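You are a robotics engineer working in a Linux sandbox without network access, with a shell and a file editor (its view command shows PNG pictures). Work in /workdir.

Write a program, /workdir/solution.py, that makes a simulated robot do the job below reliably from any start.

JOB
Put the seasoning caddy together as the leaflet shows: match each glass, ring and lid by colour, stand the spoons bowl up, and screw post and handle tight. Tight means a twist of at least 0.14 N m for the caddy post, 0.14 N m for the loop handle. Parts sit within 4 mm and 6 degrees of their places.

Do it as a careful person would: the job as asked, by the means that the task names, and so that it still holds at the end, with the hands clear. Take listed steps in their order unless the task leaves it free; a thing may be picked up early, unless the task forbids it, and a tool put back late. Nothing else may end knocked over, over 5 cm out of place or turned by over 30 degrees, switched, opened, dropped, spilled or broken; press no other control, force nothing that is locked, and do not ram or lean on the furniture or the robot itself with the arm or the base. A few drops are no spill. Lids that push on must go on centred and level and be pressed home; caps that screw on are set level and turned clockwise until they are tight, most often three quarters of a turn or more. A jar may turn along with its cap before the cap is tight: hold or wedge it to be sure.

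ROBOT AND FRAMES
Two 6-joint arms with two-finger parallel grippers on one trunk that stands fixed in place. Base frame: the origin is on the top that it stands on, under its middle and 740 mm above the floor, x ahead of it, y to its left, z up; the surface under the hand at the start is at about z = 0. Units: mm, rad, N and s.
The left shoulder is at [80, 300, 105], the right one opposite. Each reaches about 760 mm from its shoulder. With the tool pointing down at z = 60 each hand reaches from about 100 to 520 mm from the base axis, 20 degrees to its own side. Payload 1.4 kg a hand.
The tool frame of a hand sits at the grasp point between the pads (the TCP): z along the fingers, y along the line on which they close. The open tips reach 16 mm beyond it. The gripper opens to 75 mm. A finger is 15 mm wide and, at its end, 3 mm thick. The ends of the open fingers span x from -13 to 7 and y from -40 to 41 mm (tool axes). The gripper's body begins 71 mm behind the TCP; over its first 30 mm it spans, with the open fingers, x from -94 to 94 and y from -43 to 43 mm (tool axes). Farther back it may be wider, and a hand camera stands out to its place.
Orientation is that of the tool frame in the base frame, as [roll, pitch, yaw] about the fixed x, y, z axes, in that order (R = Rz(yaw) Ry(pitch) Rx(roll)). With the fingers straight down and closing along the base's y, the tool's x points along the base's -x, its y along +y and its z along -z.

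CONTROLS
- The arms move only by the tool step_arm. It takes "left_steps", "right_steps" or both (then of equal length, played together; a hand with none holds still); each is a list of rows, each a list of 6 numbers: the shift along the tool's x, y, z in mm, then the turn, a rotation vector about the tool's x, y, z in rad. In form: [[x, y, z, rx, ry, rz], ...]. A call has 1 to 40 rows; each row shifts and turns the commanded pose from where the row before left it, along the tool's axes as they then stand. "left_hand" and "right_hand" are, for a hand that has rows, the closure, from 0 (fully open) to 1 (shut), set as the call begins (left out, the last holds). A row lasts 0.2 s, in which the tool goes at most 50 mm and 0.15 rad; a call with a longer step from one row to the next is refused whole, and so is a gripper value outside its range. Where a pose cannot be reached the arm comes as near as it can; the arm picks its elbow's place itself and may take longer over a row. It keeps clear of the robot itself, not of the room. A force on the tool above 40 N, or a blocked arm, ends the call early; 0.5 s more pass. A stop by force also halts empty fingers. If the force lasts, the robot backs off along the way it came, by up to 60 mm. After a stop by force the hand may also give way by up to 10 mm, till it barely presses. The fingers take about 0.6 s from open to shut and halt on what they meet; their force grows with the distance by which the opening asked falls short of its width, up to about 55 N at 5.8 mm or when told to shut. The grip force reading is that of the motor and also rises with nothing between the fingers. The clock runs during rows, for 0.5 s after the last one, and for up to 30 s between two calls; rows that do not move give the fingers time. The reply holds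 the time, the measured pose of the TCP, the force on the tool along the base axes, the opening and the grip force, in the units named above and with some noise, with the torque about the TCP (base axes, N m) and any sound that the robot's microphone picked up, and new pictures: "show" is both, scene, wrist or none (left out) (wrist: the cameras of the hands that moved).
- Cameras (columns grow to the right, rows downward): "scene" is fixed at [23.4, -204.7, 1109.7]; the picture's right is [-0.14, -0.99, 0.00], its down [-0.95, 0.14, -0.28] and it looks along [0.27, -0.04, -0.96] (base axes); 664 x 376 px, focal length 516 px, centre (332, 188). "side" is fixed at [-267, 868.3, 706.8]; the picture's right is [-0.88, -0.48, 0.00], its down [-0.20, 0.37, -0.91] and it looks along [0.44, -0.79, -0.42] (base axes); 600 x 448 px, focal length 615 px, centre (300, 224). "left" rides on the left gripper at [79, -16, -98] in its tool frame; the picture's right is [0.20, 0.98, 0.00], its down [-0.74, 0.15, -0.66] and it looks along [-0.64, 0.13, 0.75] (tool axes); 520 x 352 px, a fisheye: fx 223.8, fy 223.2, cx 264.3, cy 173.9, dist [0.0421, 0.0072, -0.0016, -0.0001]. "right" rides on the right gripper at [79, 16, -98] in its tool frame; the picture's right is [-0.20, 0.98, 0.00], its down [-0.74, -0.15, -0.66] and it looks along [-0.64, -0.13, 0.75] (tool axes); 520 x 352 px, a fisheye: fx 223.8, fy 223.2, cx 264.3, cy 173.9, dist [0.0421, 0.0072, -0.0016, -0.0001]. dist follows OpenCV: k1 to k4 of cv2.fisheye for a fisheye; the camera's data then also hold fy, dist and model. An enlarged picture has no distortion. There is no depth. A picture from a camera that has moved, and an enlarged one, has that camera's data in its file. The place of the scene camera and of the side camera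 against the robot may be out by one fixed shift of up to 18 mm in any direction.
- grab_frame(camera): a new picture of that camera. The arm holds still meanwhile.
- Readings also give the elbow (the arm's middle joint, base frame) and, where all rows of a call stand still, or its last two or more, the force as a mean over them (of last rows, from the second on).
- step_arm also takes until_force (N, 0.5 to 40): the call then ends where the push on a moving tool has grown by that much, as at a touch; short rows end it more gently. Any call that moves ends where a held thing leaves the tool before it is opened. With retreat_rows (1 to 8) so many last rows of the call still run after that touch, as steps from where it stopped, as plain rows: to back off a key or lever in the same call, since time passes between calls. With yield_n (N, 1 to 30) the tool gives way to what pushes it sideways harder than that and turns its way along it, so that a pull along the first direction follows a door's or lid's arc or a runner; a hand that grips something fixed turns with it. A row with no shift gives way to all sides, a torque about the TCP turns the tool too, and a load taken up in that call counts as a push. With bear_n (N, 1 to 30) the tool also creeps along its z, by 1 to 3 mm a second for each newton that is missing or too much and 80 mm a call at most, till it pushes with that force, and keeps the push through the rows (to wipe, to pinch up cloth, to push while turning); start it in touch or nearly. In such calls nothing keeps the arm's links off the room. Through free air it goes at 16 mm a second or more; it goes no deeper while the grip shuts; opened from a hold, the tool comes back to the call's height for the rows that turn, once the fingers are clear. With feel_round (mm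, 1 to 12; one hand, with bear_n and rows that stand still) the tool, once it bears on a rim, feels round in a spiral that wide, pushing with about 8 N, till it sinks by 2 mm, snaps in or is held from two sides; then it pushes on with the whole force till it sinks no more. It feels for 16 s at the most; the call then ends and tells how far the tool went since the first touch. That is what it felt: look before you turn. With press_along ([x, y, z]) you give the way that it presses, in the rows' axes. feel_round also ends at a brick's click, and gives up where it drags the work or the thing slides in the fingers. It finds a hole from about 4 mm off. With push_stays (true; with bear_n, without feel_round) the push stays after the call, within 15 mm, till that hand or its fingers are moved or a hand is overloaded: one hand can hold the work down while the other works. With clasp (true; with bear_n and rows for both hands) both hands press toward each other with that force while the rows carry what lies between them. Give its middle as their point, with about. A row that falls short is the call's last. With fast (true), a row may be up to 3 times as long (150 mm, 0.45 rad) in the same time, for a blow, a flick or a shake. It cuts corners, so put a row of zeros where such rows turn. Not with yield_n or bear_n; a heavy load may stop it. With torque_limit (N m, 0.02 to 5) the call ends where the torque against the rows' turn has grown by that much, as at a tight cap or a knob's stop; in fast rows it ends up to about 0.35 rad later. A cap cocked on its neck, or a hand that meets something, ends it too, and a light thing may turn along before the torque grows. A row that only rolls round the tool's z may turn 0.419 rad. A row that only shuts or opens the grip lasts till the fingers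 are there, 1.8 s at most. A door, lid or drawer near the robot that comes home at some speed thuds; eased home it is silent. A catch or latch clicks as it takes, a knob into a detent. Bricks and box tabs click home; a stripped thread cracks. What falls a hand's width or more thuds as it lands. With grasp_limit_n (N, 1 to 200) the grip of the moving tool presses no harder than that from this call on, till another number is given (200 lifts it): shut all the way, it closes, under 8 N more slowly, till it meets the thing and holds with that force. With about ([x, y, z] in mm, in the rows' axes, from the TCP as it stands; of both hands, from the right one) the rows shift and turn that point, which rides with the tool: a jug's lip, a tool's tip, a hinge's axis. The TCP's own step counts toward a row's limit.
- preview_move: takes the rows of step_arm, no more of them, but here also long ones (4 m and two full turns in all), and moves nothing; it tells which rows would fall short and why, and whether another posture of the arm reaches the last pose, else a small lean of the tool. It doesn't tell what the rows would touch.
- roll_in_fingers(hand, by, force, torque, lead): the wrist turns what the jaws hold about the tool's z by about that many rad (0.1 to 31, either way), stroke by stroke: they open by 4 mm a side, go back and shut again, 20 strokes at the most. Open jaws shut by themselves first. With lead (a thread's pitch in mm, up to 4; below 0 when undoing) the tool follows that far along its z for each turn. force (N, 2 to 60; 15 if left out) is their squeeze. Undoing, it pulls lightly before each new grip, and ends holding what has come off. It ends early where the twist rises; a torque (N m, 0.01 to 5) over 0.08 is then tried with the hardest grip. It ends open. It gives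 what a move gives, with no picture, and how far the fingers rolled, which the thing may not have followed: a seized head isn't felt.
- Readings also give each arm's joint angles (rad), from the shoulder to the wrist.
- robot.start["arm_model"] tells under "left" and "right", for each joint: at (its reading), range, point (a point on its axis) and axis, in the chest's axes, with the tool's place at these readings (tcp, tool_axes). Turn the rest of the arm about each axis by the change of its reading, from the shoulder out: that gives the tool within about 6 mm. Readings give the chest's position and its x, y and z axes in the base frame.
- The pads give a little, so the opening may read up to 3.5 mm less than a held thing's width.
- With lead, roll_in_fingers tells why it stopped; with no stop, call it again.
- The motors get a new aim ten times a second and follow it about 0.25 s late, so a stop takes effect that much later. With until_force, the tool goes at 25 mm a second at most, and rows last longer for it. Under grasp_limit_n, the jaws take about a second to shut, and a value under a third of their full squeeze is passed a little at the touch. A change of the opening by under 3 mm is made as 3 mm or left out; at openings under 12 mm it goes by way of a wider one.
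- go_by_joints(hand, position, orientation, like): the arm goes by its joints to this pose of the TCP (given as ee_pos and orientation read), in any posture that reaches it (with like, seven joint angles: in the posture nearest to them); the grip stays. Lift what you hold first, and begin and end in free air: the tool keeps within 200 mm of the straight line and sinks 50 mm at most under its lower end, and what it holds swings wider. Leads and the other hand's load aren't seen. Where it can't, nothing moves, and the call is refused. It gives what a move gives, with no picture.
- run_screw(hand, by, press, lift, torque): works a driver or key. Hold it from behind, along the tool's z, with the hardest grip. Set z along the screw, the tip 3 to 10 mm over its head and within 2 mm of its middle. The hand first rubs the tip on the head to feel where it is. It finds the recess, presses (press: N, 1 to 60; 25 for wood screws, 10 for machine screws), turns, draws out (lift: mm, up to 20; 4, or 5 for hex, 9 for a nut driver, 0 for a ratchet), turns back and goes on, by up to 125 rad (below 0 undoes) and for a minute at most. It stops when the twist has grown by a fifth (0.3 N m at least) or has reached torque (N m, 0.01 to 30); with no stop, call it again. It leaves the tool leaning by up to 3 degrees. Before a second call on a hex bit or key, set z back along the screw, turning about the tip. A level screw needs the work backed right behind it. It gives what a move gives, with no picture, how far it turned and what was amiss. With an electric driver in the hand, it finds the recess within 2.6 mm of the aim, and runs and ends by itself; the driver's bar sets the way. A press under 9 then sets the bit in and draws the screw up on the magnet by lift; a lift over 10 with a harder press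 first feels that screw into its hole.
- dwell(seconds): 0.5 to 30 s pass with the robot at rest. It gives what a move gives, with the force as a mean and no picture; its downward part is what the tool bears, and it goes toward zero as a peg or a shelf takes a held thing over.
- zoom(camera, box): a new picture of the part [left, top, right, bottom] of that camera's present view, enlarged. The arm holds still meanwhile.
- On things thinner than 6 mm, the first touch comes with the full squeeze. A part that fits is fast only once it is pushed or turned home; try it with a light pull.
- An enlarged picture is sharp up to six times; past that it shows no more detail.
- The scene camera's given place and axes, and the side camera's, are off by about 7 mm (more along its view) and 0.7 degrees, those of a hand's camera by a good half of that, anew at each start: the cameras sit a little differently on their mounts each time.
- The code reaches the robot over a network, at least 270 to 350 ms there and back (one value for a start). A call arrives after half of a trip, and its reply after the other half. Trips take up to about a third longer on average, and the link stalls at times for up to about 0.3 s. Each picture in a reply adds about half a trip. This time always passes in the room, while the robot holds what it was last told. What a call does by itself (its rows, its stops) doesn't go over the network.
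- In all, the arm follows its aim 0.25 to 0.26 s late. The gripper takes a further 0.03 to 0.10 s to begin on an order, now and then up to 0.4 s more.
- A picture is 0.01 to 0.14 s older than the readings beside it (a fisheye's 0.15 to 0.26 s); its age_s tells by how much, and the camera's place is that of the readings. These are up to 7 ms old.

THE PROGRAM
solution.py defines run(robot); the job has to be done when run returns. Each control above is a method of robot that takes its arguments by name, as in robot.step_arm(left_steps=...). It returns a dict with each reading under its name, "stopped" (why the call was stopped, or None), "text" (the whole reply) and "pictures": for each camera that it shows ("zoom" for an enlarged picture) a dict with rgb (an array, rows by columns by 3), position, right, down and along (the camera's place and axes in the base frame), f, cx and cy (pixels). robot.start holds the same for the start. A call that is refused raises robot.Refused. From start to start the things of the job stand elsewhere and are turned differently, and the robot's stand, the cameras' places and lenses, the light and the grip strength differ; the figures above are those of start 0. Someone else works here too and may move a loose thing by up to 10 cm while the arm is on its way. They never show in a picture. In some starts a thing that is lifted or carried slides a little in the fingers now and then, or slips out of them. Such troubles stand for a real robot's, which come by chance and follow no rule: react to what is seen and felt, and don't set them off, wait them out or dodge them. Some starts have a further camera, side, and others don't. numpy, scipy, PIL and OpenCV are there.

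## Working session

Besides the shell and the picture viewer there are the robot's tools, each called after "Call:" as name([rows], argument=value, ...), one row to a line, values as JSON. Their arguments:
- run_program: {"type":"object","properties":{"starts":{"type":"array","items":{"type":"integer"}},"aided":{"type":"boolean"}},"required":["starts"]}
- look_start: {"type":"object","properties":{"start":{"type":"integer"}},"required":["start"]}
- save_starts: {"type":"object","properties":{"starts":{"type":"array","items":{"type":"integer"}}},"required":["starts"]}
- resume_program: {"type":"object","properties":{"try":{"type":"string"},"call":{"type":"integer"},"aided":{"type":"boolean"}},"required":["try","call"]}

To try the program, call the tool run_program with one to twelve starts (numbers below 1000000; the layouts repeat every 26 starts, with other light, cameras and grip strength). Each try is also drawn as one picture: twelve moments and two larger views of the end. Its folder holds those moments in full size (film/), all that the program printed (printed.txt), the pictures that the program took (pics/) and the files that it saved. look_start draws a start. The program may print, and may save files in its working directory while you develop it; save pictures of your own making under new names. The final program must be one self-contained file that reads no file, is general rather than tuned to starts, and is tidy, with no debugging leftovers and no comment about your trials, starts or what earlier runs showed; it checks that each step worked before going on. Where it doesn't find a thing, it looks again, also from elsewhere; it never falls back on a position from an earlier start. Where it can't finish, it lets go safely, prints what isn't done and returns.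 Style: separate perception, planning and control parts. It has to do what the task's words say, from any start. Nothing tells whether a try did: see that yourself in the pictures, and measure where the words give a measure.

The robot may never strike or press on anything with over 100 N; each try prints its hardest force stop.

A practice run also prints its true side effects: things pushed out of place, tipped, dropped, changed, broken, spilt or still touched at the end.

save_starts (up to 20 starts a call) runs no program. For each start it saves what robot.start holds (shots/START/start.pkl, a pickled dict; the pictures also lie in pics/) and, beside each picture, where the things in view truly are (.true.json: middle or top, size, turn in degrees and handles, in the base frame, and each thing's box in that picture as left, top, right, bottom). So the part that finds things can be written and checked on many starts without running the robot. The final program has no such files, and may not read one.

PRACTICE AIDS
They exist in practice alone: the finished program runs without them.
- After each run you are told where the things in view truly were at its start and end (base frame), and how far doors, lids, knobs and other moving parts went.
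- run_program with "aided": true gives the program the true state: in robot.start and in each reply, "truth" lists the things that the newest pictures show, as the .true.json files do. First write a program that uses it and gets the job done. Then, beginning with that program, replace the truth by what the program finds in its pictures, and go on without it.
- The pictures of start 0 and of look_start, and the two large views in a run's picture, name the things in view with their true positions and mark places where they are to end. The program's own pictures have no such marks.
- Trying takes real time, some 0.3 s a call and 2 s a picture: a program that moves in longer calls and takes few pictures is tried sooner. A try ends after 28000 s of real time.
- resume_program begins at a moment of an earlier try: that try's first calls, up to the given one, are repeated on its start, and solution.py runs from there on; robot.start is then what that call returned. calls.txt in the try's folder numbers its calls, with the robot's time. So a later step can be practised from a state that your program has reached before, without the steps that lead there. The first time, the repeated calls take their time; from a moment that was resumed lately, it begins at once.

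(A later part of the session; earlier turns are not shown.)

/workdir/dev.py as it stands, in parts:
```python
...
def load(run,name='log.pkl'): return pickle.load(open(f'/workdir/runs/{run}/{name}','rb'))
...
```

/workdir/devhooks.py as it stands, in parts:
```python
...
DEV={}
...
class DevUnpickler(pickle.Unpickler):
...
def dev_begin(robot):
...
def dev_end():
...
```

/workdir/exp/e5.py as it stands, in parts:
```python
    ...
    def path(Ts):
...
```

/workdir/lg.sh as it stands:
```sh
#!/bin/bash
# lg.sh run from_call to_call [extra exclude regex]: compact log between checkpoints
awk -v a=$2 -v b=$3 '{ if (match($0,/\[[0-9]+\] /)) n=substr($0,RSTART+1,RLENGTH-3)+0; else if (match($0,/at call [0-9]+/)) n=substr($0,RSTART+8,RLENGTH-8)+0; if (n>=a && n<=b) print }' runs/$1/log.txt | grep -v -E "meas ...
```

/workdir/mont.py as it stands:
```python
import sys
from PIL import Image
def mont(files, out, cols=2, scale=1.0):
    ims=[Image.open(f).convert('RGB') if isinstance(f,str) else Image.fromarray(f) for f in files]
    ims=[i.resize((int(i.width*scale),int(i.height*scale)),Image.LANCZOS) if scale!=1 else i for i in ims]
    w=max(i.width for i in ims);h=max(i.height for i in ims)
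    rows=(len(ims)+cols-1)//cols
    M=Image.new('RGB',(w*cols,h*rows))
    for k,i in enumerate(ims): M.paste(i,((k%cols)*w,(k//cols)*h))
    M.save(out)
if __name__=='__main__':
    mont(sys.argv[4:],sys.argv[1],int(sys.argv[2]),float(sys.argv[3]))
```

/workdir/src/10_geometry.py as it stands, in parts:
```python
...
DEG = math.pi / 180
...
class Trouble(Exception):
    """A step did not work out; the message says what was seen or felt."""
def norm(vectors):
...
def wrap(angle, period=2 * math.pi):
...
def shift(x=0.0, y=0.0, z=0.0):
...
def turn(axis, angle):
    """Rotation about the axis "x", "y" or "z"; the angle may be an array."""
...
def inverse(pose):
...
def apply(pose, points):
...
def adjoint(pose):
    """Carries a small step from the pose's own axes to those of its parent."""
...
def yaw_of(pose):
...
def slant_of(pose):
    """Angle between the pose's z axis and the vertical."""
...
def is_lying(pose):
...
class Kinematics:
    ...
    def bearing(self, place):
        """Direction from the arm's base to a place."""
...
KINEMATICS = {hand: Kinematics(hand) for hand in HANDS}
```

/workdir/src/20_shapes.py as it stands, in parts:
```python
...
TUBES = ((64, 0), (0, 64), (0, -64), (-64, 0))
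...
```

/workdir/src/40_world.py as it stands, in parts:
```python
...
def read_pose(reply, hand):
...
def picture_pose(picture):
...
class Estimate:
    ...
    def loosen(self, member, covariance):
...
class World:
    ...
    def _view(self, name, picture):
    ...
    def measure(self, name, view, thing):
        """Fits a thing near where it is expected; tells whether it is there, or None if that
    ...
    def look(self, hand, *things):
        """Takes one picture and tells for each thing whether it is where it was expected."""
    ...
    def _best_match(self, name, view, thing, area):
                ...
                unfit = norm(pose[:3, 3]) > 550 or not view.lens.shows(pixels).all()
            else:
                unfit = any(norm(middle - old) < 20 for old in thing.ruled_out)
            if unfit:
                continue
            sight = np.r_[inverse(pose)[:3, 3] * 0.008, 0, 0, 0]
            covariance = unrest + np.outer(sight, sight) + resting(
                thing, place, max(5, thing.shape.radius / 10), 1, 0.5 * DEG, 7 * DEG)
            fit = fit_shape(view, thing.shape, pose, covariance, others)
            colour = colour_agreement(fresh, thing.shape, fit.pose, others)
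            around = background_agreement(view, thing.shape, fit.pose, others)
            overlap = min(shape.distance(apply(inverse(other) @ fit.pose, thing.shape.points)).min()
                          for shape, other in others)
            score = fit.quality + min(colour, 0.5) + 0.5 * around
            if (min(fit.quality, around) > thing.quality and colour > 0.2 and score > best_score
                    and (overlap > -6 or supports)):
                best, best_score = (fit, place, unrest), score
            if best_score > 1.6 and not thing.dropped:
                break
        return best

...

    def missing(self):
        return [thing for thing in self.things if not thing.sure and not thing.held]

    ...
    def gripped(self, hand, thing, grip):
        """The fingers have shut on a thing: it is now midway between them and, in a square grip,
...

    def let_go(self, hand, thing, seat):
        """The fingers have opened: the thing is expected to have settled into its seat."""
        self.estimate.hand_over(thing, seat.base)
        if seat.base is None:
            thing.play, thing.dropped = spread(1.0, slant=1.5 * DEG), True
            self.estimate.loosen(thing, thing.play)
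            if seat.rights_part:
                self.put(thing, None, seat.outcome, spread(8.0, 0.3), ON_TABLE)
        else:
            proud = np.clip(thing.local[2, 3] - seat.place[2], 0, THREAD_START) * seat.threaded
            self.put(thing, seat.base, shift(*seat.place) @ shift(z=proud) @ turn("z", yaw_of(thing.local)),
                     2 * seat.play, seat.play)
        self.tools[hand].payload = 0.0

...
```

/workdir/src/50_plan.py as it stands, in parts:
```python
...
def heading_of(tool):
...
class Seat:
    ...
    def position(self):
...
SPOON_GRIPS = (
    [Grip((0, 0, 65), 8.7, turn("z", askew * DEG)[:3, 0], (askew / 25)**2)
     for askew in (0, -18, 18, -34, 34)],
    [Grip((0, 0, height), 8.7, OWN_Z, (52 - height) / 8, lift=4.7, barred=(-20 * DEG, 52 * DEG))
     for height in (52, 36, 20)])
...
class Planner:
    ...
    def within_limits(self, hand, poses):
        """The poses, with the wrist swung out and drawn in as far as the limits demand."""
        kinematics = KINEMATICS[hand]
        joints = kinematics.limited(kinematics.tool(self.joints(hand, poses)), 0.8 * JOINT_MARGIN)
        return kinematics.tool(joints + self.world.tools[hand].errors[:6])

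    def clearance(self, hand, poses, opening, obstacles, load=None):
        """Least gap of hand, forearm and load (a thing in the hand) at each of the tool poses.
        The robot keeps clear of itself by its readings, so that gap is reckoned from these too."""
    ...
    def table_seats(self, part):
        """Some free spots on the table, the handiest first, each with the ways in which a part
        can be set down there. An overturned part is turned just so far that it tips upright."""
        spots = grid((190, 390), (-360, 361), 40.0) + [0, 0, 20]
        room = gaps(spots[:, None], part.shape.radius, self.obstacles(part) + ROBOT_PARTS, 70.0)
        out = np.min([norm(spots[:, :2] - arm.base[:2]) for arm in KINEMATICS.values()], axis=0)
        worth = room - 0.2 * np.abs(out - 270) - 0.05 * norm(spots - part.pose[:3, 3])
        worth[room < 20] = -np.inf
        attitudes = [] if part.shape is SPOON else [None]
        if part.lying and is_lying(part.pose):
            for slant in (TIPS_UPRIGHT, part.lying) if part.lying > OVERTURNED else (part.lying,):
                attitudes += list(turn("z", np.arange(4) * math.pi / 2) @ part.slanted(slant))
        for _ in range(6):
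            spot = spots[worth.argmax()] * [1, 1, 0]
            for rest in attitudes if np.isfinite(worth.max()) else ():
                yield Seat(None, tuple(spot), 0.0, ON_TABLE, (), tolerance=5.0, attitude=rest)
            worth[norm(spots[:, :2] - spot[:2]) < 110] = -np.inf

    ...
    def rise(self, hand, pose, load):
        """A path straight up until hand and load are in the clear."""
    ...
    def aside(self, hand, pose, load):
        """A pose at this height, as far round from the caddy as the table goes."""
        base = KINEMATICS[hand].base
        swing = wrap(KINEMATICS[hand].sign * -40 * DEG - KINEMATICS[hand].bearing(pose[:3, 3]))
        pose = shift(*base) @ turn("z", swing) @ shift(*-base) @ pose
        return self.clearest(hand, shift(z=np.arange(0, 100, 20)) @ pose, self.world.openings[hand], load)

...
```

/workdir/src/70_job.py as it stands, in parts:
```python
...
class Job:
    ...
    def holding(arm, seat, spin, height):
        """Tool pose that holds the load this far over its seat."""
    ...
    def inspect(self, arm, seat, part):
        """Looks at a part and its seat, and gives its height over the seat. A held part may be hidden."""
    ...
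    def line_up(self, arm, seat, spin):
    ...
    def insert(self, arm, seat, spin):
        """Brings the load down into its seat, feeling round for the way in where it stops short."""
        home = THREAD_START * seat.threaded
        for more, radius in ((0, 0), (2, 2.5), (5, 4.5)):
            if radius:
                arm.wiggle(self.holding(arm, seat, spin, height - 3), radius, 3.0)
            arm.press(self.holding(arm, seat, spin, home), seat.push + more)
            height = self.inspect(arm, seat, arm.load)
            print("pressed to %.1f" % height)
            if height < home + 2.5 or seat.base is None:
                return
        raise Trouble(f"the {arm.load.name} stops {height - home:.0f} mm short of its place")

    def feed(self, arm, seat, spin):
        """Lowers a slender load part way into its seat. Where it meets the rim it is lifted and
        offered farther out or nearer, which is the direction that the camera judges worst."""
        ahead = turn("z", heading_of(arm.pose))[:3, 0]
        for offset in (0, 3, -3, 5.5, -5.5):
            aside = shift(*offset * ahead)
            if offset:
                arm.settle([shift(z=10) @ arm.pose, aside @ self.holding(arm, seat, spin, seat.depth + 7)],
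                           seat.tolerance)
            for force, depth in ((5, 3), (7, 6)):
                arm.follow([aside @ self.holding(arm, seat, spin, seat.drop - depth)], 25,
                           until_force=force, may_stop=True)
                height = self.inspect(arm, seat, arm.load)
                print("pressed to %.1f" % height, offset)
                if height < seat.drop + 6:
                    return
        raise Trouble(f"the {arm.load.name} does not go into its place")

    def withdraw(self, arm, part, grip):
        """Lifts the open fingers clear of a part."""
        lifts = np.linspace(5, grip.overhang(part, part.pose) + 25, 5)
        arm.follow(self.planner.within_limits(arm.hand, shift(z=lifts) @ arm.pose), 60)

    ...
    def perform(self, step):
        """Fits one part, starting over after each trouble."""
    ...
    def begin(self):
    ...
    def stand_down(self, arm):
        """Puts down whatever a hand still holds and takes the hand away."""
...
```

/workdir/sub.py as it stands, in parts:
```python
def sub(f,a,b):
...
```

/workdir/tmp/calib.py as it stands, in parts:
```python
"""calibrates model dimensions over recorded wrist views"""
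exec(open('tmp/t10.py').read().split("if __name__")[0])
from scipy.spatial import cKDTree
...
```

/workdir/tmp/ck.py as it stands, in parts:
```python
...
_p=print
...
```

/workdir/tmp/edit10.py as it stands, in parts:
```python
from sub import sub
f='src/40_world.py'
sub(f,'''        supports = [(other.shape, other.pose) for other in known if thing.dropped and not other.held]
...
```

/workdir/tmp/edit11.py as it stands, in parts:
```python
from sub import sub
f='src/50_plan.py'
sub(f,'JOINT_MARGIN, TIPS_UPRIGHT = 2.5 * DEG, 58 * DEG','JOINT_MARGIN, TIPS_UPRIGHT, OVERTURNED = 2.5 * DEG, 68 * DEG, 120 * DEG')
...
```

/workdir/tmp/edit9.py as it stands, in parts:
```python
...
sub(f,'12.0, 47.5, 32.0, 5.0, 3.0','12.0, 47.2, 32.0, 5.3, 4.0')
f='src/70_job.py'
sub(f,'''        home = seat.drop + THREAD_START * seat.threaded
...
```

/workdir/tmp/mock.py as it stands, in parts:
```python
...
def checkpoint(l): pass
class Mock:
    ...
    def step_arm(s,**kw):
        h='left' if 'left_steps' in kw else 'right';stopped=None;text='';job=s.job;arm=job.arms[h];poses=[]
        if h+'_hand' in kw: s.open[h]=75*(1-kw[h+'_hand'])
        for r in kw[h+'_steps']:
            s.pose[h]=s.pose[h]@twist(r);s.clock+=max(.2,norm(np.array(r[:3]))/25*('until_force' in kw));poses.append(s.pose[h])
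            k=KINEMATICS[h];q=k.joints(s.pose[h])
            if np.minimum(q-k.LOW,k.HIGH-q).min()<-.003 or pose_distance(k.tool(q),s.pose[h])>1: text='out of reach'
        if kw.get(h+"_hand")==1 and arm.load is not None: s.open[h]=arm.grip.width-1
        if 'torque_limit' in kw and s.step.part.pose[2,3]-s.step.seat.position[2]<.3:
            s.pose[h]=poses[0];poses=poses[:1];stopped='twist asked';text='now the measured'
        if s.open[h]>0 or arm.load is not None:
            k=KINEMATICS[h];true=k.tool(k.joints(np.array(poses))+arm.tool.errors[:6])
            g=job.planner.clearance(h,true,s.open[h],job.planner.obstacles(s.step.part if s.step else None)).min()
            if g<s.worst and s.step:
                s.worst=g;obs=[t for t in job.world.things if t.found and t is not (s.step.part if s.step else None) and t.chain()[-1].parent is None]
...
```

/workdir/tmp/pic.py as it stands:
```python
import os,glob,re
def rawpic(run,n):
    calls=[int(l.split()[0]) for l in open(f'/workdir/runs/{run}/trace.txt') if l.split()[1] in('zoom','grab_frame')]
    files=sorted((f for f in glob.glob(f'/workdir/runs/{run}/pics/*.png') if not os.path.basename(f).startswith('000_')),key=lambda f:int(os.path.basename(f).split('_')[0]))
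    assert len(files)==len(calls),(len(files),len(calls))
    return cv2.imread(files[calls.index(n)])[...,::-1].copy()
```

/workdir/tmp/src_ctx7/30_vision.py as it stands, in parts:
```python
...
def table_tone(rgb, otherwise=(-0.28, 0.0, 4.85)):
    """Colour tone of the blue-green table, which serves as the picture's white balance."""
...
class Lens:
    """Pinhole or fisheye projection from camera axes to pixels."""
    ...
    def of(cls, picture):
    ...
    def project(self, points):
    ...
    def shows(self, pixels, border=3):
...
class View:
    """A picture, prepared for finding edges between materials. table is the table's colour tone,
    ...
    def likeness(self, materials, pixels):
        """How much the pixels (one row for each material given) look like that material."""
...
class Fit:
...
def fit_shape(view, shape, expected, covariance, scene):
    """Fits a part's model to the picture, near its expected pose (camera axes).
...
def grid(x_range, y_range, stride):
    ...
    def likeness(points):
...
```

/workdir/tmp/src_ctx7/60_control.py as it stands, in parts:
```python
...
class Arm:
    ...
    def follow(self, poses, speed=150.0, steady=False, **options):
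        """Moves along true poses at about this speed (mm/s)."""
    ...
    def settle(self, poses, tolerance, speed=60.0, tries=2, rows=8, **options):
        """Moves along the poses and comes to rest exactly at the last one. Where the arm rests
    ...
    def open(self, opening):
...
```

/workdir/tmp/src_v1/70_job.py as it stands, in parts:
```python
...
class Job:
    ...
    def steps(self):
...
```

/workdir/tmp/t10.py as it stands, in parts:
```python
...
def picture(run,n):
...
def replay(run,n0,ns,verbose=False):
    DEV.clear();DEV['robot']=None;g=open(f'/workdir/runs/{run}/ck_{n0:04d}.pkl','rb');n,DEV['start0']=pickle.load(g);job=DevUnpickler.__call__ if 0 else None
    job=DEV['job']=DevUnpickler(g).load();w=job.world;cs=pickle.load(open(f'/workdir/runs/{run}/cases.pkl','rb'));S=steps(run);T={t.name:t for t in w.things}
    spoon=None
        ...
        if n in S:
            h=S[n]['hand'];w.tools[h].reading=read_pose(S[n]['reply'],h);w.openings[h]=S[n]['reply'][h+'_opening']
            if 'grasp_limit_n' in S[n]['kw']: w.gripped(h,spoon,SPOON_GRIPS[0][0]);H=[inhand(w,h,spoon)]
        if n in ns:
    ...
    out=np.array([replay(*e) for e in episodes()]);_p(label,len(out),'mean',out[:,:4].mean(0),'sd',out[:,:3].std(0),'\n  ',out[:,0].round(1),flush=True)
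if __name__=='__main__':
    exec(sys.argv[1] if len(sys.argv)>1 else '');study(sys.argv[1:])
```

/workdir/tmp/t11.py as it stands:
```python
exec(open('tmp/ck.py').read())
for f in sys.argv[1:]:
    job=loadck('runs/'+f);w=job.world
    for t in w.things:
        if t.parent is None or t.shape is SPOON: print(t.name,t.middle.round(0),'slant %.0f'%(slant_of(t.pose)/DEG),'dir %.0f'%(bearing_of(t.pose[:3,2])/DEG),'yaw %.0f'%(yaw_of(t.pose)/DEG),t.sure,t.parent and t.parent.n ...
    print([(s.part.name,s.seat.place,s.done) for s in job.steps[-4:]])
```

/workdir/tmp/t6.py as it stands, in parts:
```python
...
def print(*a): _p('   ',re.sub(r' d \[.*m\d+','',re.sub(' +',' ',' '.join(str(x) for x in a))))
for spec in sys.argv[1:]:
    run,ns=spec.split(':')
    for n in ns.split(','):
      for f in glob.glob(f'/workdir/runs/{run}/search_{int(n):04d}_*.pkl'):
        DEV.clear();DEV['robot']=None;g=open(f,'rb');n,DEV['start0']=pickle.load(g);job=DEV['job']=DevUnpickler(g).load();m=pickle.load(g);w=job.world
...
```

```bash
cd /workdir && python3 - <<'E'
exec(open('dev.py').read())
LAY=pickle.load(open('tmp/layouts.pkl','rb'))
for s in range(13):
    st=pickle.load(open(f'shots/{s}/start.pkl','rb'));p=st['pictures']['scene'];L=Lens.of(p);C=picture_pose(p);v=View(p['rgb'],L,table_tone(p['rgb']),C[2,:3])
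    ys=np.arange(-1000,1000,10.);out=[]
    for x in (200,350):
        px=L.project(apply(inverse(C),np.c_[ys*0+x,ys,ys*0]));ok=L.shows(px);t=v.likeness(np.array([TABLE]),px[None].copy())[0]>.6
        t=np.convolve(t&ok,np.ones(3),'same')>2.5;out.append((ys[t].min(),ys[t].max(),'view',ys[ok].min(),ys[ok].max()))
    y=[t['centre'][1] for t in LAY[s]['things']]
    print(s,[int(v) if not isinstance(v,str) else v for v in out[0]],[int(v) for v in out[1][:2]],'things',min(y),max(y))
E
```

```text
0 [-850, 360, 'view', -960, 470] [-800, 380] things -665.0 229.0
1 [-740, 440, 'view', -850, 710] [-740, 490] things -539.0 298.0
2 [-390, 570, 'view', -810, 580] [-490, 690] things -325.0 522.0
3 [-610, 610, 'view', -920, 940] [-610, 430] things -436.0 439.0
4 [-690, 500, 'view', -990, 510] [-700, 400] things -547.0 328.0
5 [-710, 530, 'view', -870, 540] [-710, 520] things -566.0 281.0
6 [-580, 640, 'view', -1000, 890] [-580, 640] things -477.0 448.0
7 [-420, 240, 'view', -1000, 360] [-540, 210] things -428.0 397.0
8 [-720, 340, 'view', -940, 480] [-720, 420] things -552.0 304.0
9 [-720, 360, 'view', -960, 590] [-720, 430] things -568.0 352.0
10 [-480, 570, 'view', -870, 580] [-480, 550] things -422.0 430.0
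11 [-490, 560, 'view', -950, 570] [-560, 530] things -469.0 380.0
12 [-770, 360, 'view', -870, 510] [-630, 450] things -553.0 313.0
```

```bash
cd /workdir && W=175 ./lg.sh 025_start2 42 110 'xxx' | grep -E "green lid|Trouble|grip err" | sed -E 's/ c \[.*\] d / d /' | cut -c1-175| head -40;  W=175 ./lg.sh 025_start2 166 200 'xxx' | grep -E "white lid|Trouble|grip err|TEXT" | sed -E 's/ c \[.*\] d / d /' | cut -c1-175 | head -20
```

```text
 [50] search scene green lid: q 0.33 0.42 0.26 0.35 0.89 0.53 0.35 0.29 0.27 0.31 0.20 0.31 c [0.79 0.71 0.69 0.71 0.93 0.9 0.74 0.62 0.75 0.66 0.74 0.69] a [0.9 0. 0. 0. 0.95
 [52] search right green lid: q 0.33 0.32 0.39 0.46 d [1.2 4.1 -1.8] [-1.3 -16.7 16.5] m14 s136.8 T[303 -471 16] y72 t138 err[7.2 
 [54] right green lid: q 0.90 d [-1.1 -0.6 -0.1] [6.3 11.4 -7.1] m37 s143.8 T[303 -471 16] y72 t138 err[4. -4.5 -0.3]
pick green lid right G(0, 0, 8.5),57 45 -25 11.8
 [56] right green lid: NO q 0.32 0.41 d [-1. 2.2 -0.8] [1.9 -18.5 16.1] m12 s143.8 T[303 -471 16] y72 t138 err[4. -4.5 -0.3]
Trouble: the green lid is not seen where it should be.
 [65] search scene green lid: q 0.30 0.35 0.48 0.33 0.85 0.53 0.70 0.42 0.31 0.27 0.24 0.28 c [0.8 0.69 0.83 0.69 0.93 0.9 0.92 0.91 0.74 0.67 0.75 0.65] a [0.94 0. 0. 0. 0.95
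 [67] search right green lid: q 0.28 0.17 0.40 0.43 d [0.7 3. -1.3] [-0.7 -15.4 15.3] m11 s137.5 T[303 -471 16] y72 t138 err[10. 
 [69] right green lid: q 0.87 d [-2.1 0.4 1.2] [4.7 12. -7.8] m33 s142.5 T[303 -471 16] y72 t138 err[5.1 -6.7 0.2]
pick green lid right G(0, 0, 8.5),57 47 15 5.4
 [71] right green lid: q 0.42 0.81 d [4.4 0.6 -0.5] [-0.2 24.4 -20.9] m20 s138.3 T[303 -471 16] y72 t138 err[4.8 -6.1 0.8]
 [74] right green lid: NO q 0.21 0.20 d [2.8 -7.9 -0.2] [0.4 0.1 -1.5] m9 s138.3 T[303 -471 16] y72 t138 err[4.8 -6.1 0.8]
Trouble: the green lid is not seen where it should be.
 [83] search scene green lid: q 0.33 0.36 0.14 0.19 0.89 0.33 0.38 0.32 0.31 0.28 0.22 0.31 c [0.79 0.84 0.66 0.66 0.93 0.84 0.75 0.68 0.75 0.67 0.7 0.72] a [0.91 0. 0. 0. 0.9
 [85] search right green lid: q 0.29 0.28 0.96 0.45 0.26 0.98 d [13.1 2.6 2.4] [0. -23.5 23.3] m33 s138.1 T[
 [87] right green lid: q 0.95 d [2.8 0.3 -0.1] [-0.7 0.2 -0.5] m1 s137.6 T[303 -471 16] y72 t138 err[10.4 -0.6 -0.2]
pick green lid right G(0, 0, 8.5),57 -4 -20 12.6
 [89] right green lid: q 1.00 d [-5.2 0.4 -1.4] [0.4 -0.5 1.3] m13 s137.3 T[303 -471 16] y72 t138 err[7.4 -0.6 -0.2]
 [92] right green lid: q 0.95 d [-2.6 0.4 2.] [0.7 0.2 -0.4] m5 s138.6 T[303 -471 16] y72 t138 err[5. -0.6 0.2]
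grip error [-1.91 -1.22 -0.99 0.01 -0.01 0.01]
 [98] right green lid: q 0.89 d [-0.1 -0.2 -0.7] [-1.7 -0.1 -0.1] m1 s137.4 T[304 -473 57] y72 t138 err[4.8 -0.3 1.1]
 [101] right green lid: q 0.77 d [0. 0.2 -0.1] [-1.6 0.2 0.1] m2 s66.8 T[195 72 48] y-162 t71 err[-0.2 5.6 6.7]
 [104] right green lid: q 0.74 d [0. 0. -0.] [0.1 0.1 0.2] m0 s67.6 T[197 74 29] y-162 t72 err[-2.5 6.9 6.5]
 [106] right green lid: q 0.74 d [0. 0. -0.] [-0.1 0. 0.] m0 s67.3 T[197 75 29] y-162 t72 err[-2.2 6.5 6.8]
 [109] right green lid: q 0.73 d [-1.4 -17.1 7.] [1. 0.2 -0.1] m17 s0.0 T[190 56 15] y161 t0 err[-4.6 5.2 -0.3]
pick green lid left G(0, 0, 22),19 -62 15 5.4
 [174] search scene white lid: q 0.19 0.30 0.31 0.21 0.98 0.18 0.24 0.28 0.00 0.00 0.96 0.24 c [0.52 0.41 0.43 0.51 0.89 0.43 0.55 0.52 0.7 0. 0.9 0.39] a [0.95 0.94 0.39 0.95
 [176] search right white lid: q 0.15 0.16 0.14 0.12 0.95 0.13 0.23 0.09 0.96 0.09 0.14 0.19 c [0.52 0.54 0.51 0.57 0.93 0.4 0.59 0.48 0.93 0.37 0.43 0.58] a [0.87 0.87 0.87 0
 [178] right white lid: q 0.97 d [-3.4 -3.7 -1.4] [0.3 0.2 0.1] m5 s139.1 T[311 -498 16] y-164 t138 err[-2.9 -6.7 -1.4]
pick white lid right G(0, 0, 8.5),57 277 15 4.0
 [180] right white lid: q 0.98 d [5.3 3.3 -0.1] [-0.7 -0.4 -0.3] m15 s138.7 T[311 -498 16] y-164 t138 err[-1.9 -5.8 -2.]
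 [182] right white lid: q 0.88 d [0.7 0.5 0.7] [-0.2 -0.1 0.] m1 s138.5 T[311 -498 16] y-164 t138 err[-1.1 -5.5 -1.9]
grip error [-1.97 1.41 -0.91 -0. -0. -0.]
 [186] right white lid: q 0.40 0.69 d [0.5 0.2 0.2] [-0.3 3.7 5.3] m17 s137.3 T[313 -496 53] y-164 t137 err[-0.6 -5.5 -1.2]
 [187] TEXT heard: thud
 [187] TEXT stopped in row 16 (right hand): the held thing left the tool; the commanded pose is now the measured one
Trouble: the right arm was stopped: stopped in row 16 (right hand): the held thing left the tool; the commanded pose is now the measured one.
Trouble: the white lid has slipped out of the fingers.
 [198] search scene white lid: q 1.00 0.24 1.00 1.00 0.34 0.37 0.00 0.00 0.31 0.00 0.53 0.33 c [0.93 0.31 0.92 0.93 0.87 0.81 0.23 0.35 0.27 0.07 0.8 0.91] a [0.95 0.41 0.95 0
```

```bash
cd /workdir && cat > tmp/edit12.py <<'E'
from sub import sub
f='src/40_world.py'
sub(f,'''            fit = fit_shape(view, thing.shape, pose, covariance, others)
            colour =''','''            fit = fit_shape(view, thing.shape, pose, covariance, others)
            if is_lying(place) and fit.quality > 0.25:
                again = fit_shape(view, thing.shape, fit.pose, covariance, others)
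                fit = again if again.quality > fit.quality + 0.1 else fit
            colour =''')
sub(f,'''    def missing(self):''','''    def table_span(self):
        """The range of y over which the table is known to go, from what stands on it."""
        reach = np.concatenate([apply(thing.pose, thing.shape.extent)[:, 1]
                                for thing in (self.rack, self.stand, self.leaflet)])
        return reach.min(), reach.max()

    def missing(self):''')
f='src/50_plan.py'
sub(f,'''        spots = grid((190, 390), (-360, 361), 40.0) + [0, 0, 20]
''','''        spots = grid((190, 390), np.clip(self.world.table_span(), -360, 361), 40.0) + [0, 0, 20]
''')
sub(f,'''        base = KINEMATICS[hand].base
        swing = wrap(KINEMATICS[hand].sign * -40 * DEG - KINEMATICS[hand].bearing(pose[:3, 3]))
        pose = shift(*base) @ turn("z", swing) @ shift(*-base) @ pose
''','''        kinematics = KINEMATICS[hand]
        base, out = kinematics.base, norm(pose[:2, 3] - kinematics.base[:2])
        across = np.clip(base[1] - 0.65 * kinematics.sign * out, *self.world.table_span()) - base[1]
        swing = wrap(math.asin(np.clip(across / out, -0.65, 0.65)) - kinematics.bearing(pose[:3, 3]))
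        pose = shift(*base) @ turn("z", swing) @ shift(*-base) @ pose
''')
f='src/70_job.py'
sub(f,'if height < home + 2.5 or seat.base is None:','if height < home + 2.5 or seat.base is None and more:')
E
python3 -c "import sys;sys.path.insert(0,'/workdir');exec(open('tmp/edit12.py').read())"; python3 tmp/t6.py 025_start2:52,67 | sed -E 's/ c \[.*\] slant/ slant/'; cat > exp/peck.py <<'E'
def run(robot):
    job=dev_begin(robot)
    try:
        job.begin();w=job.world
        job.perform(job.steps[0]);feed=Job.feed;holding=Job.holding
        def biased(job,arm,seat,spin):
            bias=BIAS.pop(0) if BIAS else 0;ahead=turn('z',heading_of(arm.pose))[:3,0];print('BIAS',bias)
            Job.holding=staticmethod(lambda *a:shift(*bias*ahead)@holding(*a))
            try: arm.settle([job.holding(arm,seat,spin,seat.depth+5)],.9);feed(job,arm,seat,spin)
            finally: Job.holding=staticmethod(holding)
        Job.feed=biased;BIAS=[-5,4.5,-6.5,3]
        for step in job.steps[-4:]:
            try: checkpoint(step.part.name);job.perform(step)
            except Trouble as t:
                print('FAILED',t);[job.stand_down(a) for a in job.arms.values()]
        for arm in job.arms.values(): job.stand_down(arm)
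        checkpoint('end')
    except Exception: print(traceback.format_exc())
    finally: dev_end()
E
python3 build.py dev exp/peck.py
```

```text
     [52] search right green lid: ok q 0.33 0.32 0.39 0.38 0.46 0.50 slant 136.8 T[ 303 -471 16] y72 t138 err[ 7.2 -4.2 -0.4]
     [67] search right green lid: ok q 0.28 0.17 0.40 0.39 0.43 0.97 slant 138.8 T[ 303 -471 16] y72 t138 err[ 7.6 -2.1 -0.2]
2652 lines
```

Call:
run_program(starts=[4,11], aided=true)

```text
start 4: the program ran to its end; ended at 632 s after 279 calls; force stops 0; side effects: none; picture: runs/026_start4/film.png
truly, at the start (base frame, mm): caddy foot middle [348.0, -126.0, 40.0], turned -78.0 degrees; chilli flakes glass middle [468.0, -279.0, 38.0], turned -78.0 degrees; red lid middle [477.0, -364.0, 15.0], turned -88.0 degrees; seasoning spoon middle [191.0, -547.0, 63.0], turned -69.0 degrees; sugar glass middle [348.0, -281.0, 38.0], turned -81.0 degrees; white lid middle [384.0, -397.0, 15.0], turned -95.0 degrees; seasoning spoon middle [247.0, -525.0, 63.0], turned -69.0 degrees; fish sauce glass middle [148.0, 48.0, 38.0], turned -52.0 degrees; yellow lid middle [237.0, 217.0, 15.0], turned -99.0 degrees; seasoning spoon middle [303.0, -503.0, 63.0], turned -69.0 degrees; vinegar glass middle [235.0, -288.0, 38.0], turned -76.0 degrees; green lid middle [253.0, -386.0, 15.0], turned -104.0 degrees; seasoning spoon middle [359.0, -482.0, 63.0], turned -69.0 degrees; ring frame middle [401.0, 85.0, 26.0], turned -95.0 degrees; caddy post middle [354.0, 328.0, 44.0], turned -112.0 degrees; loop handle middle [442.0, 292.0, 51.0], turned -112.0 degrees
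truly, at the end (base frame, mm): caddy foot middle [348.0, -126.0, 40.0], turned -78.0 degrees; chilli flakes glass middle [468.0, -279.0, 38.0], turned -78.0 degrees; red lid middle [477.0, -364.0, 15.0], turned -88.0 degrees; seasoning spoon middle [354.0, -63.0, 78.0], turned 39.0 degrees; sugar glass middle [348.0, -281.0, 38.0], turned -81.0 degrees; white lid middle [384.0, -397.0, 15.0], turned -95.0 degrees; seasoning spoon middle [328.0, -78.0, 46.0], turned 7.0 degrees; fish sauce glass middle [148.0, 48.0, 38.0], turned -52.0 degrees; yellow lid middle [237.0, 217.0, 15.0], turned -99.0 degrees; seasoning spoon middle [304.0, -128.0, 56.0], turned -149.0 degrees; vinegar glass middle [235.0, -288.0, 38.0], turned -76.0 degrees; green lid middle [253.0, -386.0, 15.0], turned -104.0 degrees; seasoning spoon middle [387.0, -157.0, 45.0], turned 105.0 degrees; ring frame middle [348.0, -127.0, 42.0], turned -96.0 degrees; caddy post middle [354.0, 328.0, 44.0], turned -112.0 degrees; loop handle middle [442.0, 292.0, 51.0], turned -112.0 degrees

start 11: the program ran to its end; ended at 548 s after 229 calls; force stops 0; side effects: none; picture: runs/026_start11/film.png
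truly, at the start (base frame, mm): caddy foot middle [302.0, 25.0, 40.0], turned -70.0 degrees; chilli flakes glass middle [437.0, -181.0, 38.0], turned -85.0 degrees; red lid middle [443.0, -257.0, 15.0], turned -94.0 degrees; seasoning spoon middle [290.0, -379.0, 63.0], turned -120.0 degrees; sugar glass middle [347.0, -193.0, 38.0], turned -78.0 degrees; white lid middle [331.0, -273.0, 15.0], turned -96.0 degrees; seasoning spoon middle [342.0, -409.0, 63.0], turned -120.0 degrees; fish sauce glass middle [121.0, 126.0, 38.0], turned -86.0 degrees; yellow lid middle [259.0, 357.0, 15.0], turned -96.0 degrees; seasoning spoon middle [394.0, -439.0, 63.0], turned -120.0 degrees; vinegar glass middle [209.0, -170.0, 38.0], turned -113.0 degrees; green lid middle [192.0, -260.0, 15.0], turned -61.0 degrees; seasoning spoon middle [446.0, -469.0, 63.0], turned -120.0 degrees; ring frame middle [400.0, 230.0, 26.0], turned -90.0 degrees; caddy post middle [382.0, 369.0, 44.0], turned -83.0 degrees; loop handle middle [476.0, 380.0, 51.0], turned -83.0 degrees
truly, at the end (base frame, mm): caddy foot middle [302.0, 25.0, 40.0], turned -70.0 degrees; chilli flakes glass middle [437.0, -181.0, 38.0], turned -85.0 degrees; red lid middle [443.0, -257.0, 15.0], turned -94.0 degrees; seasoning spoon middle [238.0, 23.0, 78.0], turned -121.0 degrees; sugar glass middle [347.0, -193.0, 38.0], turned -78.0 degrees; white lid middle [331.0, -273.0, 15.0], turned -96.0 degrees; seasoning spoon middle [366.0, 26.0, 78.0], turned -157.0 degrees; fish sauce glass middle [121.0, 126.0, 38.0], turned -86.0 degrees; yellow lid middle [259.0, 357.0, 15.0], turned -96.0 degrees; seasoning spoon middle [387.0, -80.0, 4.0], turned 0.0 degrees; vinegar glass middle [209.0, -170.0, 38.0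], turned -113.0 degrees; green lid middle [192.0, -260.0, 15.0], turned -61.0 degrees; seasoning spoon middle [301.0, 89.0, 78.0], turned -114.0 degrees; ring frame middle [302.0, 25.0, 42.0], turned -89.0 degrees; caddy post middle [382.0, 369.0, 44.0], turned -83.0 degrees; loop handle middle [476.0, 380.0, 51.0], turned -83.0 degrees
```

```bash
cd /workdir; for r in 026_start4 026_start11; do echo "#### $r"; awk '/checkpoint spoon/{f=1} f' runs/$r/log.txt | grep -E '^(Trouble|FAILED|pick|== checkpoint|pressed|BIAS|[A-Za-z]*Error)' | sed -E 's/Grip\(point=//; s/, along=.*\) ([-0-9]+ [-0-9]+ [0-9.]+)$/ \1/; s/, clock.*//' | cut -c1-110 | uniq | tr '\n' ';' | cut -c1-2500; echo; done
```

```text
#### 026_start4
== checkpoint spoon 4 at call 29;pick spoon 4 right (0, 0, 65), width=8.7 290 25 3.2;BIAS -5;pressed to 34.0 0;pressed to 33.4 0;pressed to 34.2 3;pressed to 32.7 3;pressed to 23.0 -3;pick spoon 3 right (0, 0, 65), width=8.7 289 20 4.1;BIAS 4.5;pressed to 15.0 0;== checkpoint spoon 4 at call 100;pick spoon 2 right (0, 0, 65), width=8.7 290 25 3.0;BIAS -6.5;pressed to 32.8 0;pressed to 32.1 0;pressed to 32.1 3;pressed to 28.8 3;pressed to 20.4 -3;Trouble: the spoon 2 is not seen where it should be.;pick spoon 1 right (0, 0, 65), width=8.7 290 20 2.7;BIAS 3;pressed to 32.5 0;pressed to 16.3 0;== checkpoint spoon 4 at call 186;pick spoon 4 right (0, 0, 52), width=8.7 2 0 20.1;BIAS 0;pressed to 23.2 0;== checkpoint spoon 2 at call 219;Trouble: no hand can bring the spoon 2 to its place.;FAILED the spoon 2 could not be fitted;== checkpoint end at call 279;

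#### 026_start11
== checkpoint spoon 4 at call 31;pick spoon 4 right (0, 0, 65), width=8.7 41 30 5.5;BIAS -5;pressed to 25.3 0;== checkpoint spoon 3 at call 63;pick spoon 3 right (0, 0, 65), width=8.7 58 20 4.5;BIAS 4.5;pressed to 36.5 0;pressed to 36.0 0;pressed to 36.0 3;pressed to 33.3 3;pressed to 32.8 -3;pressed to 28.8 -3;pressed to 27.0 5.5;pressed to 24.8 5.5;pick spoon 2 right (0, 0, 65), width=8.7 57 20 5.4;BIAS -6.5;pressed to 36.8 0;pressed to 36.6 0;pressed to 15.3 3;== checkpoint spoon 3 at call 143;pick spoon 1 right (0, 0, 65), width=8.7 57 15 3.9;BIAS 3;pressed to 32.3 0;pressed to 14.2 0;== checkpoint spoon 3 at call 170;Trouble: no hand can bring the spoon 3 to its place.;FAILED the spoon 3 could not be fitted;== checkpoint end at call 229;
```

```bash
cd /workdir && show(){ awk -v a="$2" -v b="$3" '{n=$1;gsub(/[\[\]]/,"",n); if(n+0>0) c=n+0} c>=a&&c<=b' runs/$1/log.txt | grep -E "spoon [0-9]:|ring frame|offset|pressed|BIAS" | sed -E 's/ +/ /g; s/measure //; s/ d \[[^]]*\] \[[^]]*\]//' | awk '/ring frame/{sub(/.*T\[/,"   frame T["); fr=$0; next} /spoon/{printf "%s |%s |",$0,fr; next} /offset/{print; next} {print}' | cut -c1-260; }; show 026_start4 43 66; show 026_start11 76 108
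```

```text
 [45] right spoon 4: ok q 0.88 m0 slant 0.2 T[ 412 -128 118] y28 t3 err[10.7 -8.5 -0.4] |   frame T[ 348 -126 42] y-94 t0 err[ 9.5 -7.2 -0. ] |offset [ 1.02 2.95 40.22] slant 0.2 force [0.9, 0.6, 0.3]
 [48] right spoon 4: ok q 0.87 m4 slant 2.6 T[ 410 -132 117] y28 t3 err[10.3 -8.5 -0.8] |   frame T[ 348 -126 42] y-94 t0 err[ 9.8 -7.1 -0. ] |offset [-3.71 -2.03 38.85] slant 2.6 force [-0.3, -0.7, -0.3]
 [51] right spoon 4: ok q 0.90 m0 slant 0.3 T[ 412 -131 116] y28 t1 err[10.7 -8.6 -0.5] |   frame T[ 348 -126 42] y-94 t0 err[ 9.9 -7.2 -0. ] |offset [ 0.82 -0.16 38.11] slant 0.3 force [1.5, 0.3, -0.5]
BIAS -5
 [54] right spoon 4: ok q 0.92 m1 slant 0.2 T[ 405 -133 112] y28 t2 err[10.1 -8.3 -0.6] |   frame T[ 348 -126 42] y-94 t0 err[ 9.6 -6.7 -0. ] |offset [-5.86 -2.14 34.04] slant 0.2 force [-2.4, -1.0, -1.1]
pressed to 34.0 0
 [56] right spoon 4: ok q 0.85 m14 slant 0.8 T[ 413 -130 111] y30 t9 err[10. -8.1 -0.2] |   frame T[ 348 -126 42] y-94 t0 err[ 9.7 -6.4 -0. ] |offset [ 1.99 0.34 33.42] slant 0.8 force [0.3, -0.2, 5.5]
pressed to 33.4 0
 [60] right spoon 4: ok q 0.86 m3 slant 1.0 T[ 410 -129 111] y33 t12 err[ 9.8 -8. 0.5] |   frame T[ 348 -126 42] y-94 t0 err[ 9.5 -6.1 -0. ] |offset [-2.07 1.43 34.15] slant 1.0 force [-0.1, -0.1, 1.0]
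pressed to 34.2 3
 [62] right spoon 4: ok q 0.61 m11 slant 3.2 T[ 419 -124 108] y40 t22 err[ 9.8 -9. 2. ] |   frame T[ 348 -126 42] y-94 t0 err[ 9.6 -6. -0. ] |offset [10.82 6.63 32.7 ] slant 3.2 force [0.4, 0.5, 5.5]
pressed to 32.7 3
 [65] right spoon 4: ok q 0.69 m0 slant 1.0 T[ 405 -132 99] y41 t25 err[ 9.7 -9.1 1.4] |   frame T[ 348 -126 42] y-94 t0 err[ 9.6 -6.4 -0. ] |offset [-5.53 -1.61 23.05] slant 1.0 force [0.5, 0.7, 0.8]
pressed to 23.0 -3
 [78] right spoon 3: ok q 0.87 m2 slant 0.5 T[366 30 121] y-133 t0 err[ 4.6 -15.9 -0.1] |   frame T[302 25 42] y-88 t0 err[ 5.2 -11.1 0.2] |offset [-0.17 2.69 43.53] slant 0.5 force [0.4, 0.4, 0.7]
 [80] right spoon 3: ok q 0.85 m1 slant 0.0 T[367 28 115] y-133 t0 err[ 4.2 -14.8 1.1] |   frame T[302 25 42] y-88 t0 err[ 5.2 -11. 0.2] |offset [ 0.06 1.3 38.69] slant 0.0 force [0.7, 1.0, 1.1]
 [83] right spoon 3: ok q 0.90 m1 slant 0.1 T[366 28 117] y-133 t0 err[ 4.5 -15.4 0.7] |   frame T[302 25 42] y-88 t0 err[ 5.3 -11. 0.2] |offset [-0.5 0.69 40.25] slant 0.1 force [-1.1, -1.2, -0.9]
BIAS 4.5
 [86] right spoon 3: ok q 0.91 m1 slant 0.3 T[369 31 114] y-132 t0 err[ 5. -15.2 -0.1] |   frame T[302 25 42] y-88 t0 err[ 5.2 -11. 0.2] |offset [ 3.05 4.11 36.54] slant 0.3 force [-0.5, -1.0, -1.7]
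pressed to 36.5 0
 [88] right spoon 3: ok q 0.88 m1 slant 0.6 T[370 32 113] y-132 t3 err[ 4.9 -15.3 0.4] |   frame T[302 25 42] y-88 t0 err[ 5.2 -11. 0.2] |offset [ 4.27 5.1 36.03] slant 0.6 force [-2.8, -2.3, -1.8]
pressed to 36.0 0
 [92] right spoon 3: ok q 0.95 m6 slant 1.1 T[370 33 113] y-132 t6 err[ 5.7 -15.4 0.4] |   frame T[302 25 42] y-88 t0 err[ 5.2 -11. 0.2] |offset [ 4.24 4.67 36.05] slant 1.1 force [-0.4, -1.7, -0.7]
pressed to 36.0 3
 [94] right spoon 3: ok q 0.86 m20 slant 1.4 T[375 37 110] y-129 t14 err[ 6. -15.3 0.7] |   frame T[302 25 42] y-88 t0 err[ 5.3 -11. 0.2] |offset [10.9 8.68 33.27] slant 1.4 force [-0.9, -0.9, -1.0]
pressed to 33.3 3
 [98] right spoon 3: ok q 0.76 m8 slant 0.5 T[367 31 109] y-125 t20 err[ 6.3 -14.4 1.2] |   frame T[302 25 42] y-88 t0 err[ 5.3 -11. 0.2] |offset [ 2.42 4.28 32.82] slant 0.5 force [-1.6, -1.6, -1.1]
pressed to 32.8 -3
 [100] right spoon 3: ok q 0.77 m3 slant 2.4 T[371 35 105] y-119 t25 err[ 6.9 -14.8 1.2] |   frame T[302 25 42] y-88 t0 err[ 5.3 -10.9 0.2] |offset [ 8.84 9.43 28.85] slant 2.4 force [0.5, 1.4, 4.6]
pressed to 28.8 -3
 [103] right spoon 3: ok q 0.80 m4 slant 0.8 T[376 36 103] y-117 t31 err[ 5.2 -14.2 1.4] |   frame T[302 25 42] y-88 t0 err[ 4.4 -10.1 0.2] |offset [11.54 8.96 26.96] slant 0.8 force [1.6, 0.6, 4.1]
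pressed to 27.0 5.5
 [105] right spoon 3: ok q 0.71 m1 slant 0.8 T[378 38 101] y-116 t35 err[ 5.8 -14.2 1.2] |   frame T[302 25 42] y-88 t0 err[ 4.4 -10. 0.2] |offset [14.07 10.91 24.82] slant 0.8 force [1.2, 1.6, 2.8]
pressed to 24.8 5.5
```

```bash
cd /workdir && cat > tmp/t13.py <<'E'
"""replays spoon episodes with the in-hand pose loosened after presses"""
exec(open('tmp/t10.py').read().split("if __name__")[0])
def replay2(run,n0,n1,sig=8,slide=1.5):
    DEV.clear();DEV['robot']=None;g=open(f'/workdir/runs/{run}/ck_{n0:04d}.pkl','rb');n,DEV['start0']=pickle.load(g)
    job=DEV['job']=DevUnpickler(g).load();w=job.world;cs=pickle.load(open(f'/workdir/runs/{run}/cases.pkl','rb'));S=steps(run);T={t.name:t for t in w.things}
    spoon=None;pressed=False;out=[]
    for n in range(n0+1,n1+1):
        if n in S:
            h=S[n]['hand'];w.tools[h].reading=read_pose(S[n]['reply'],h);w.openings[h]=S[n]['reply'][h+'_opening'];kw=S[n]['kw']
            if 'grasp_limit_n' in kw: w.gripped(h,spoon,SPOON_GRIPS[0][0])
            elif spoon is not None and spoon.held and kw.get(h+'_hand',1)<1: break
            elif spoon is not None and spoon.held and 'until_force' in kw:
                pressed=True;carry=adjoint(inverse(spoon.local)@shift(*apply(spoon.local,[0,0,65])))
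                w.estimate.loosen(spoon,carry@np.diag(np.square([.3,0,slide,0,sig*DEG,0]))@carry.T)
        here=[c for c in cs if c['n']==n and c['cam']!='scene']
        if here:
            v=w._view(here[0]['cam'],picture(run,n));spoon=T[here[-1]['name']] if 'spoon' in here[-1]['name'] else spoon
            for c in here: ok=w.measure(c['cam'],v,T[c['name']])
            if pressed:
                t=min((t for t in here[0]['truth'] if 'spoon' in t['name']),key=lambda t:norm(spoon.middle-t['centre']))
                rel=inverse(w.frame.pose)@spoon.pose;tube=min(TUBES,key=lambda u:norm(rel[:2,3]-u))
                out.append('%d:%s s%.0f/t%.0f off%.1f h%.0f'%(n,'' if ok else ok,slant_of(spoon.pose)/DEG,t['tilt'],norm(rel[:2,3]-tube),rel[2,3]-4))
    _p(run,*out,sep='  ',flush=True)
if __name__=='__main__': exec(sys.argv[1])
E
(python3 tmp/t13.py "
for e in [('026_start4',29,65),('026_start4',100,140),('026_start11',63,105),('026_start11',31,60),('026_start11',143,170),('024_start4',751,815)]: replay2(*e)" > tmp/o1.txt 2>&1 & python3 tmp/t13.py "
for r,n0,ns in episodes(): replay2(r,n0,ns[-1]+8)" > tmp/o2.txt 2>&1; wait); cat tmp/o1.txt tmp/o2.txt | cut -c1-330
```

```text
026_start4  54: s2/t2 off8.8 h34  56: s9/t9 off7.9 h33  60: s13/t12 off14.8 h35  62: s20/t22 off13.2 h35  65: s23/t25 off30.9 h27
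026_start4  127: s3/t4 off10.2 h32  129: s6/t6 off12.6 h32  133: s10/t10 off13.8 h33  135: s17/t17 off15.1 h32  139: s16/t16 off28.1 h24
026_start11  86: s1/t0 off5.3 h36  88: s3/t3 off3.1 h36  92: s6/t6 off1.5 h36  94: s13/t14 off1.7 h34  98: s19/t20 off16.3 h35  100: s23/t25 off15.8 h33  103: s29/t31 off16.9 h33  105: s31/t35 off15.9 h33
026_start11  59: s2/t4 off1.0 h25
026_start11  165: s1/t1 off5.6 h31  167: s6/t1 off3.0 h12
024_start4
023_start5  656:None s1/t1 off1.0 h15
023_start5  681: s4/t1 off4.3 h24
023_start5  705: s2/t0 off2.3 h19
023_start5  725: s0/t1 off1.0 h17
023_start9  608: s2/t2 off4.2 h11
023_start9  639: s6/t1 off6.6 h24
023_start9  661: s3/t1 off5.0 h21
023_start9  687: s0/t1 off2.4 h20
024_start4  735: s1/t1 off0.8 h21
024_start4
024_start4  954: s1/t1 off2.5 h20
024_start7  897: s1/t0 off1.1 h15
024_start7  926: s2/t1 off0.3 h15
024_start7  999: s1/t1 off2.2 h19
024_start8  740: s3/t0 off3.3 h19
024_start8  766: s1/t0 off3.4 h23
024_start8  790: s3/t0 off3.7 h21
```

```bash
cd /workdir && cat > tmp/edit13.py <<'E'
from sub import sub
f='src/70_job.py'
s=open(f).read();a=s.index('    def feed(');b=s.index('    def withdraw(')
s=s[:a]+'''    def feed(self, arm, seat, spin):
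        """Lowers a slender load part way into its seat. Where it meets the rim it is lifted, looked
        at and offered farther out or nearer, the direction that the camera judges worst."""
        part, aim = arm.load, seat
        for offset in (0, 3, -3, 5.5, -5.5):
            if offset:
                ahead = turn("z", heading_of(arm.pose) - yaw_of(seat.base.pose))[:3, 0]
                aim = replace(seat, place=tuple(seat.place + offset * ahead))
                arm.follow(self.planner.rise(arm.hand, arm.pose, part), 60)
                self.world.look(arm.hand, part)
                self.line_up(arm, aim, spin)
            arm.follow([self.holding(arm, aim, spin, seat.drop - 3)], 25, until_force=5, may_stop=True)
            height = self.inspect(arm, seat, part)
            print("pressed to %.1f" % height, offset)
            if height < seat.drop + 7 and norm(part.pose[:2, 3] - seat.position[:2]) < 9:
                return
            self.world.jolted(part, arm.grip)
        raise Trouble(f"the {part.name} does not go into its place")

'''+s[b:]
open(f,'w').write(s)
f='src/40_world.py'
sub(f,'''    def let_go(self''','''    def jolted(self, thing, grip):
        """A held thing has met something and may have swivelled between the pads."""
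        carry = adjoint(inverse(thing.local) @ shift(*apply(thing.local, grip.point)))
        self.estimate.loosen(thing, carry @ np.diag(np.square([0.2, 0, 0.8, 0, 6 * DEG, 0])) @ carry.T)

    def let_go(self''')
E
python3 -c "import sys;sys.path.insert(0,'/workdir');exec(open('tmp/edit13.py').read())"; for r in 026_start4 026_start11; do echo "#### $r"; awk '/checkpoint spoon/{f=1} f' runs/$r/log.txt | grep -E "search|Trouble" | sed -E 's/ c \[.*\] d / d /; s/ q .* d \[.*\] m/ m/' | cut -c1-150 | uniq | head -24; done; python3 tmp/t11.py 026_start4/ck_0279.pkl 026_start11/ck_0229.pkl | grep -E "^spoon [0-9]|^\["
```

```text
#### 026_start4
Trouble: the spoon 2 is not seen where it should be.
Trouble: no hand can bring the spoon 2 to its place.
#### 026_start11
Trouble: no hand can bring the spoon 3 to its place.
spoon 1 [357. -71.  77.] slant 0 dir -54 yaw -152 True ring frame
spoon 2 [321. -96.  52.] slant 51 dir -148 yaw -116 True ring frame
spoon 3 [ 414. -142.   77.] slant 0 dir -37 yaw 177 True ring frame
spoon 4 [ 342. -199.   77.] slant 1 dir -162 yaw 48 True ring frame
[('spoon 3', (64, 0, 4.0), True), ('spoon 1', (0, 64, 4.0), True), ('spoon 4', (0, -64, 4.0), True), ('spoon 2', (-64, 0, 4.0), False)]
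spoon 1 [241.  14.  78.] slant 1 dir -130 yaw 52 True ring frame
spoon 2 [369.  10.  77.] slant 1 dir -164 yaw 14 True ring frame
spoon 3 [348.   6.  73.] slant 22 dir -160 yaw 4 True ring frame
spoon 4 [306.  74.  77.] slant 3 dir -127 yaw 40 True ring frame
[('spoon 4', (0, 64, 4.0), True), ('spoon 2', (64, 0, 4.0), True), ('spoon 1', (-64, 0, 4.0), True), ('spoon 3', (0, -64, 4.0), False)]
```

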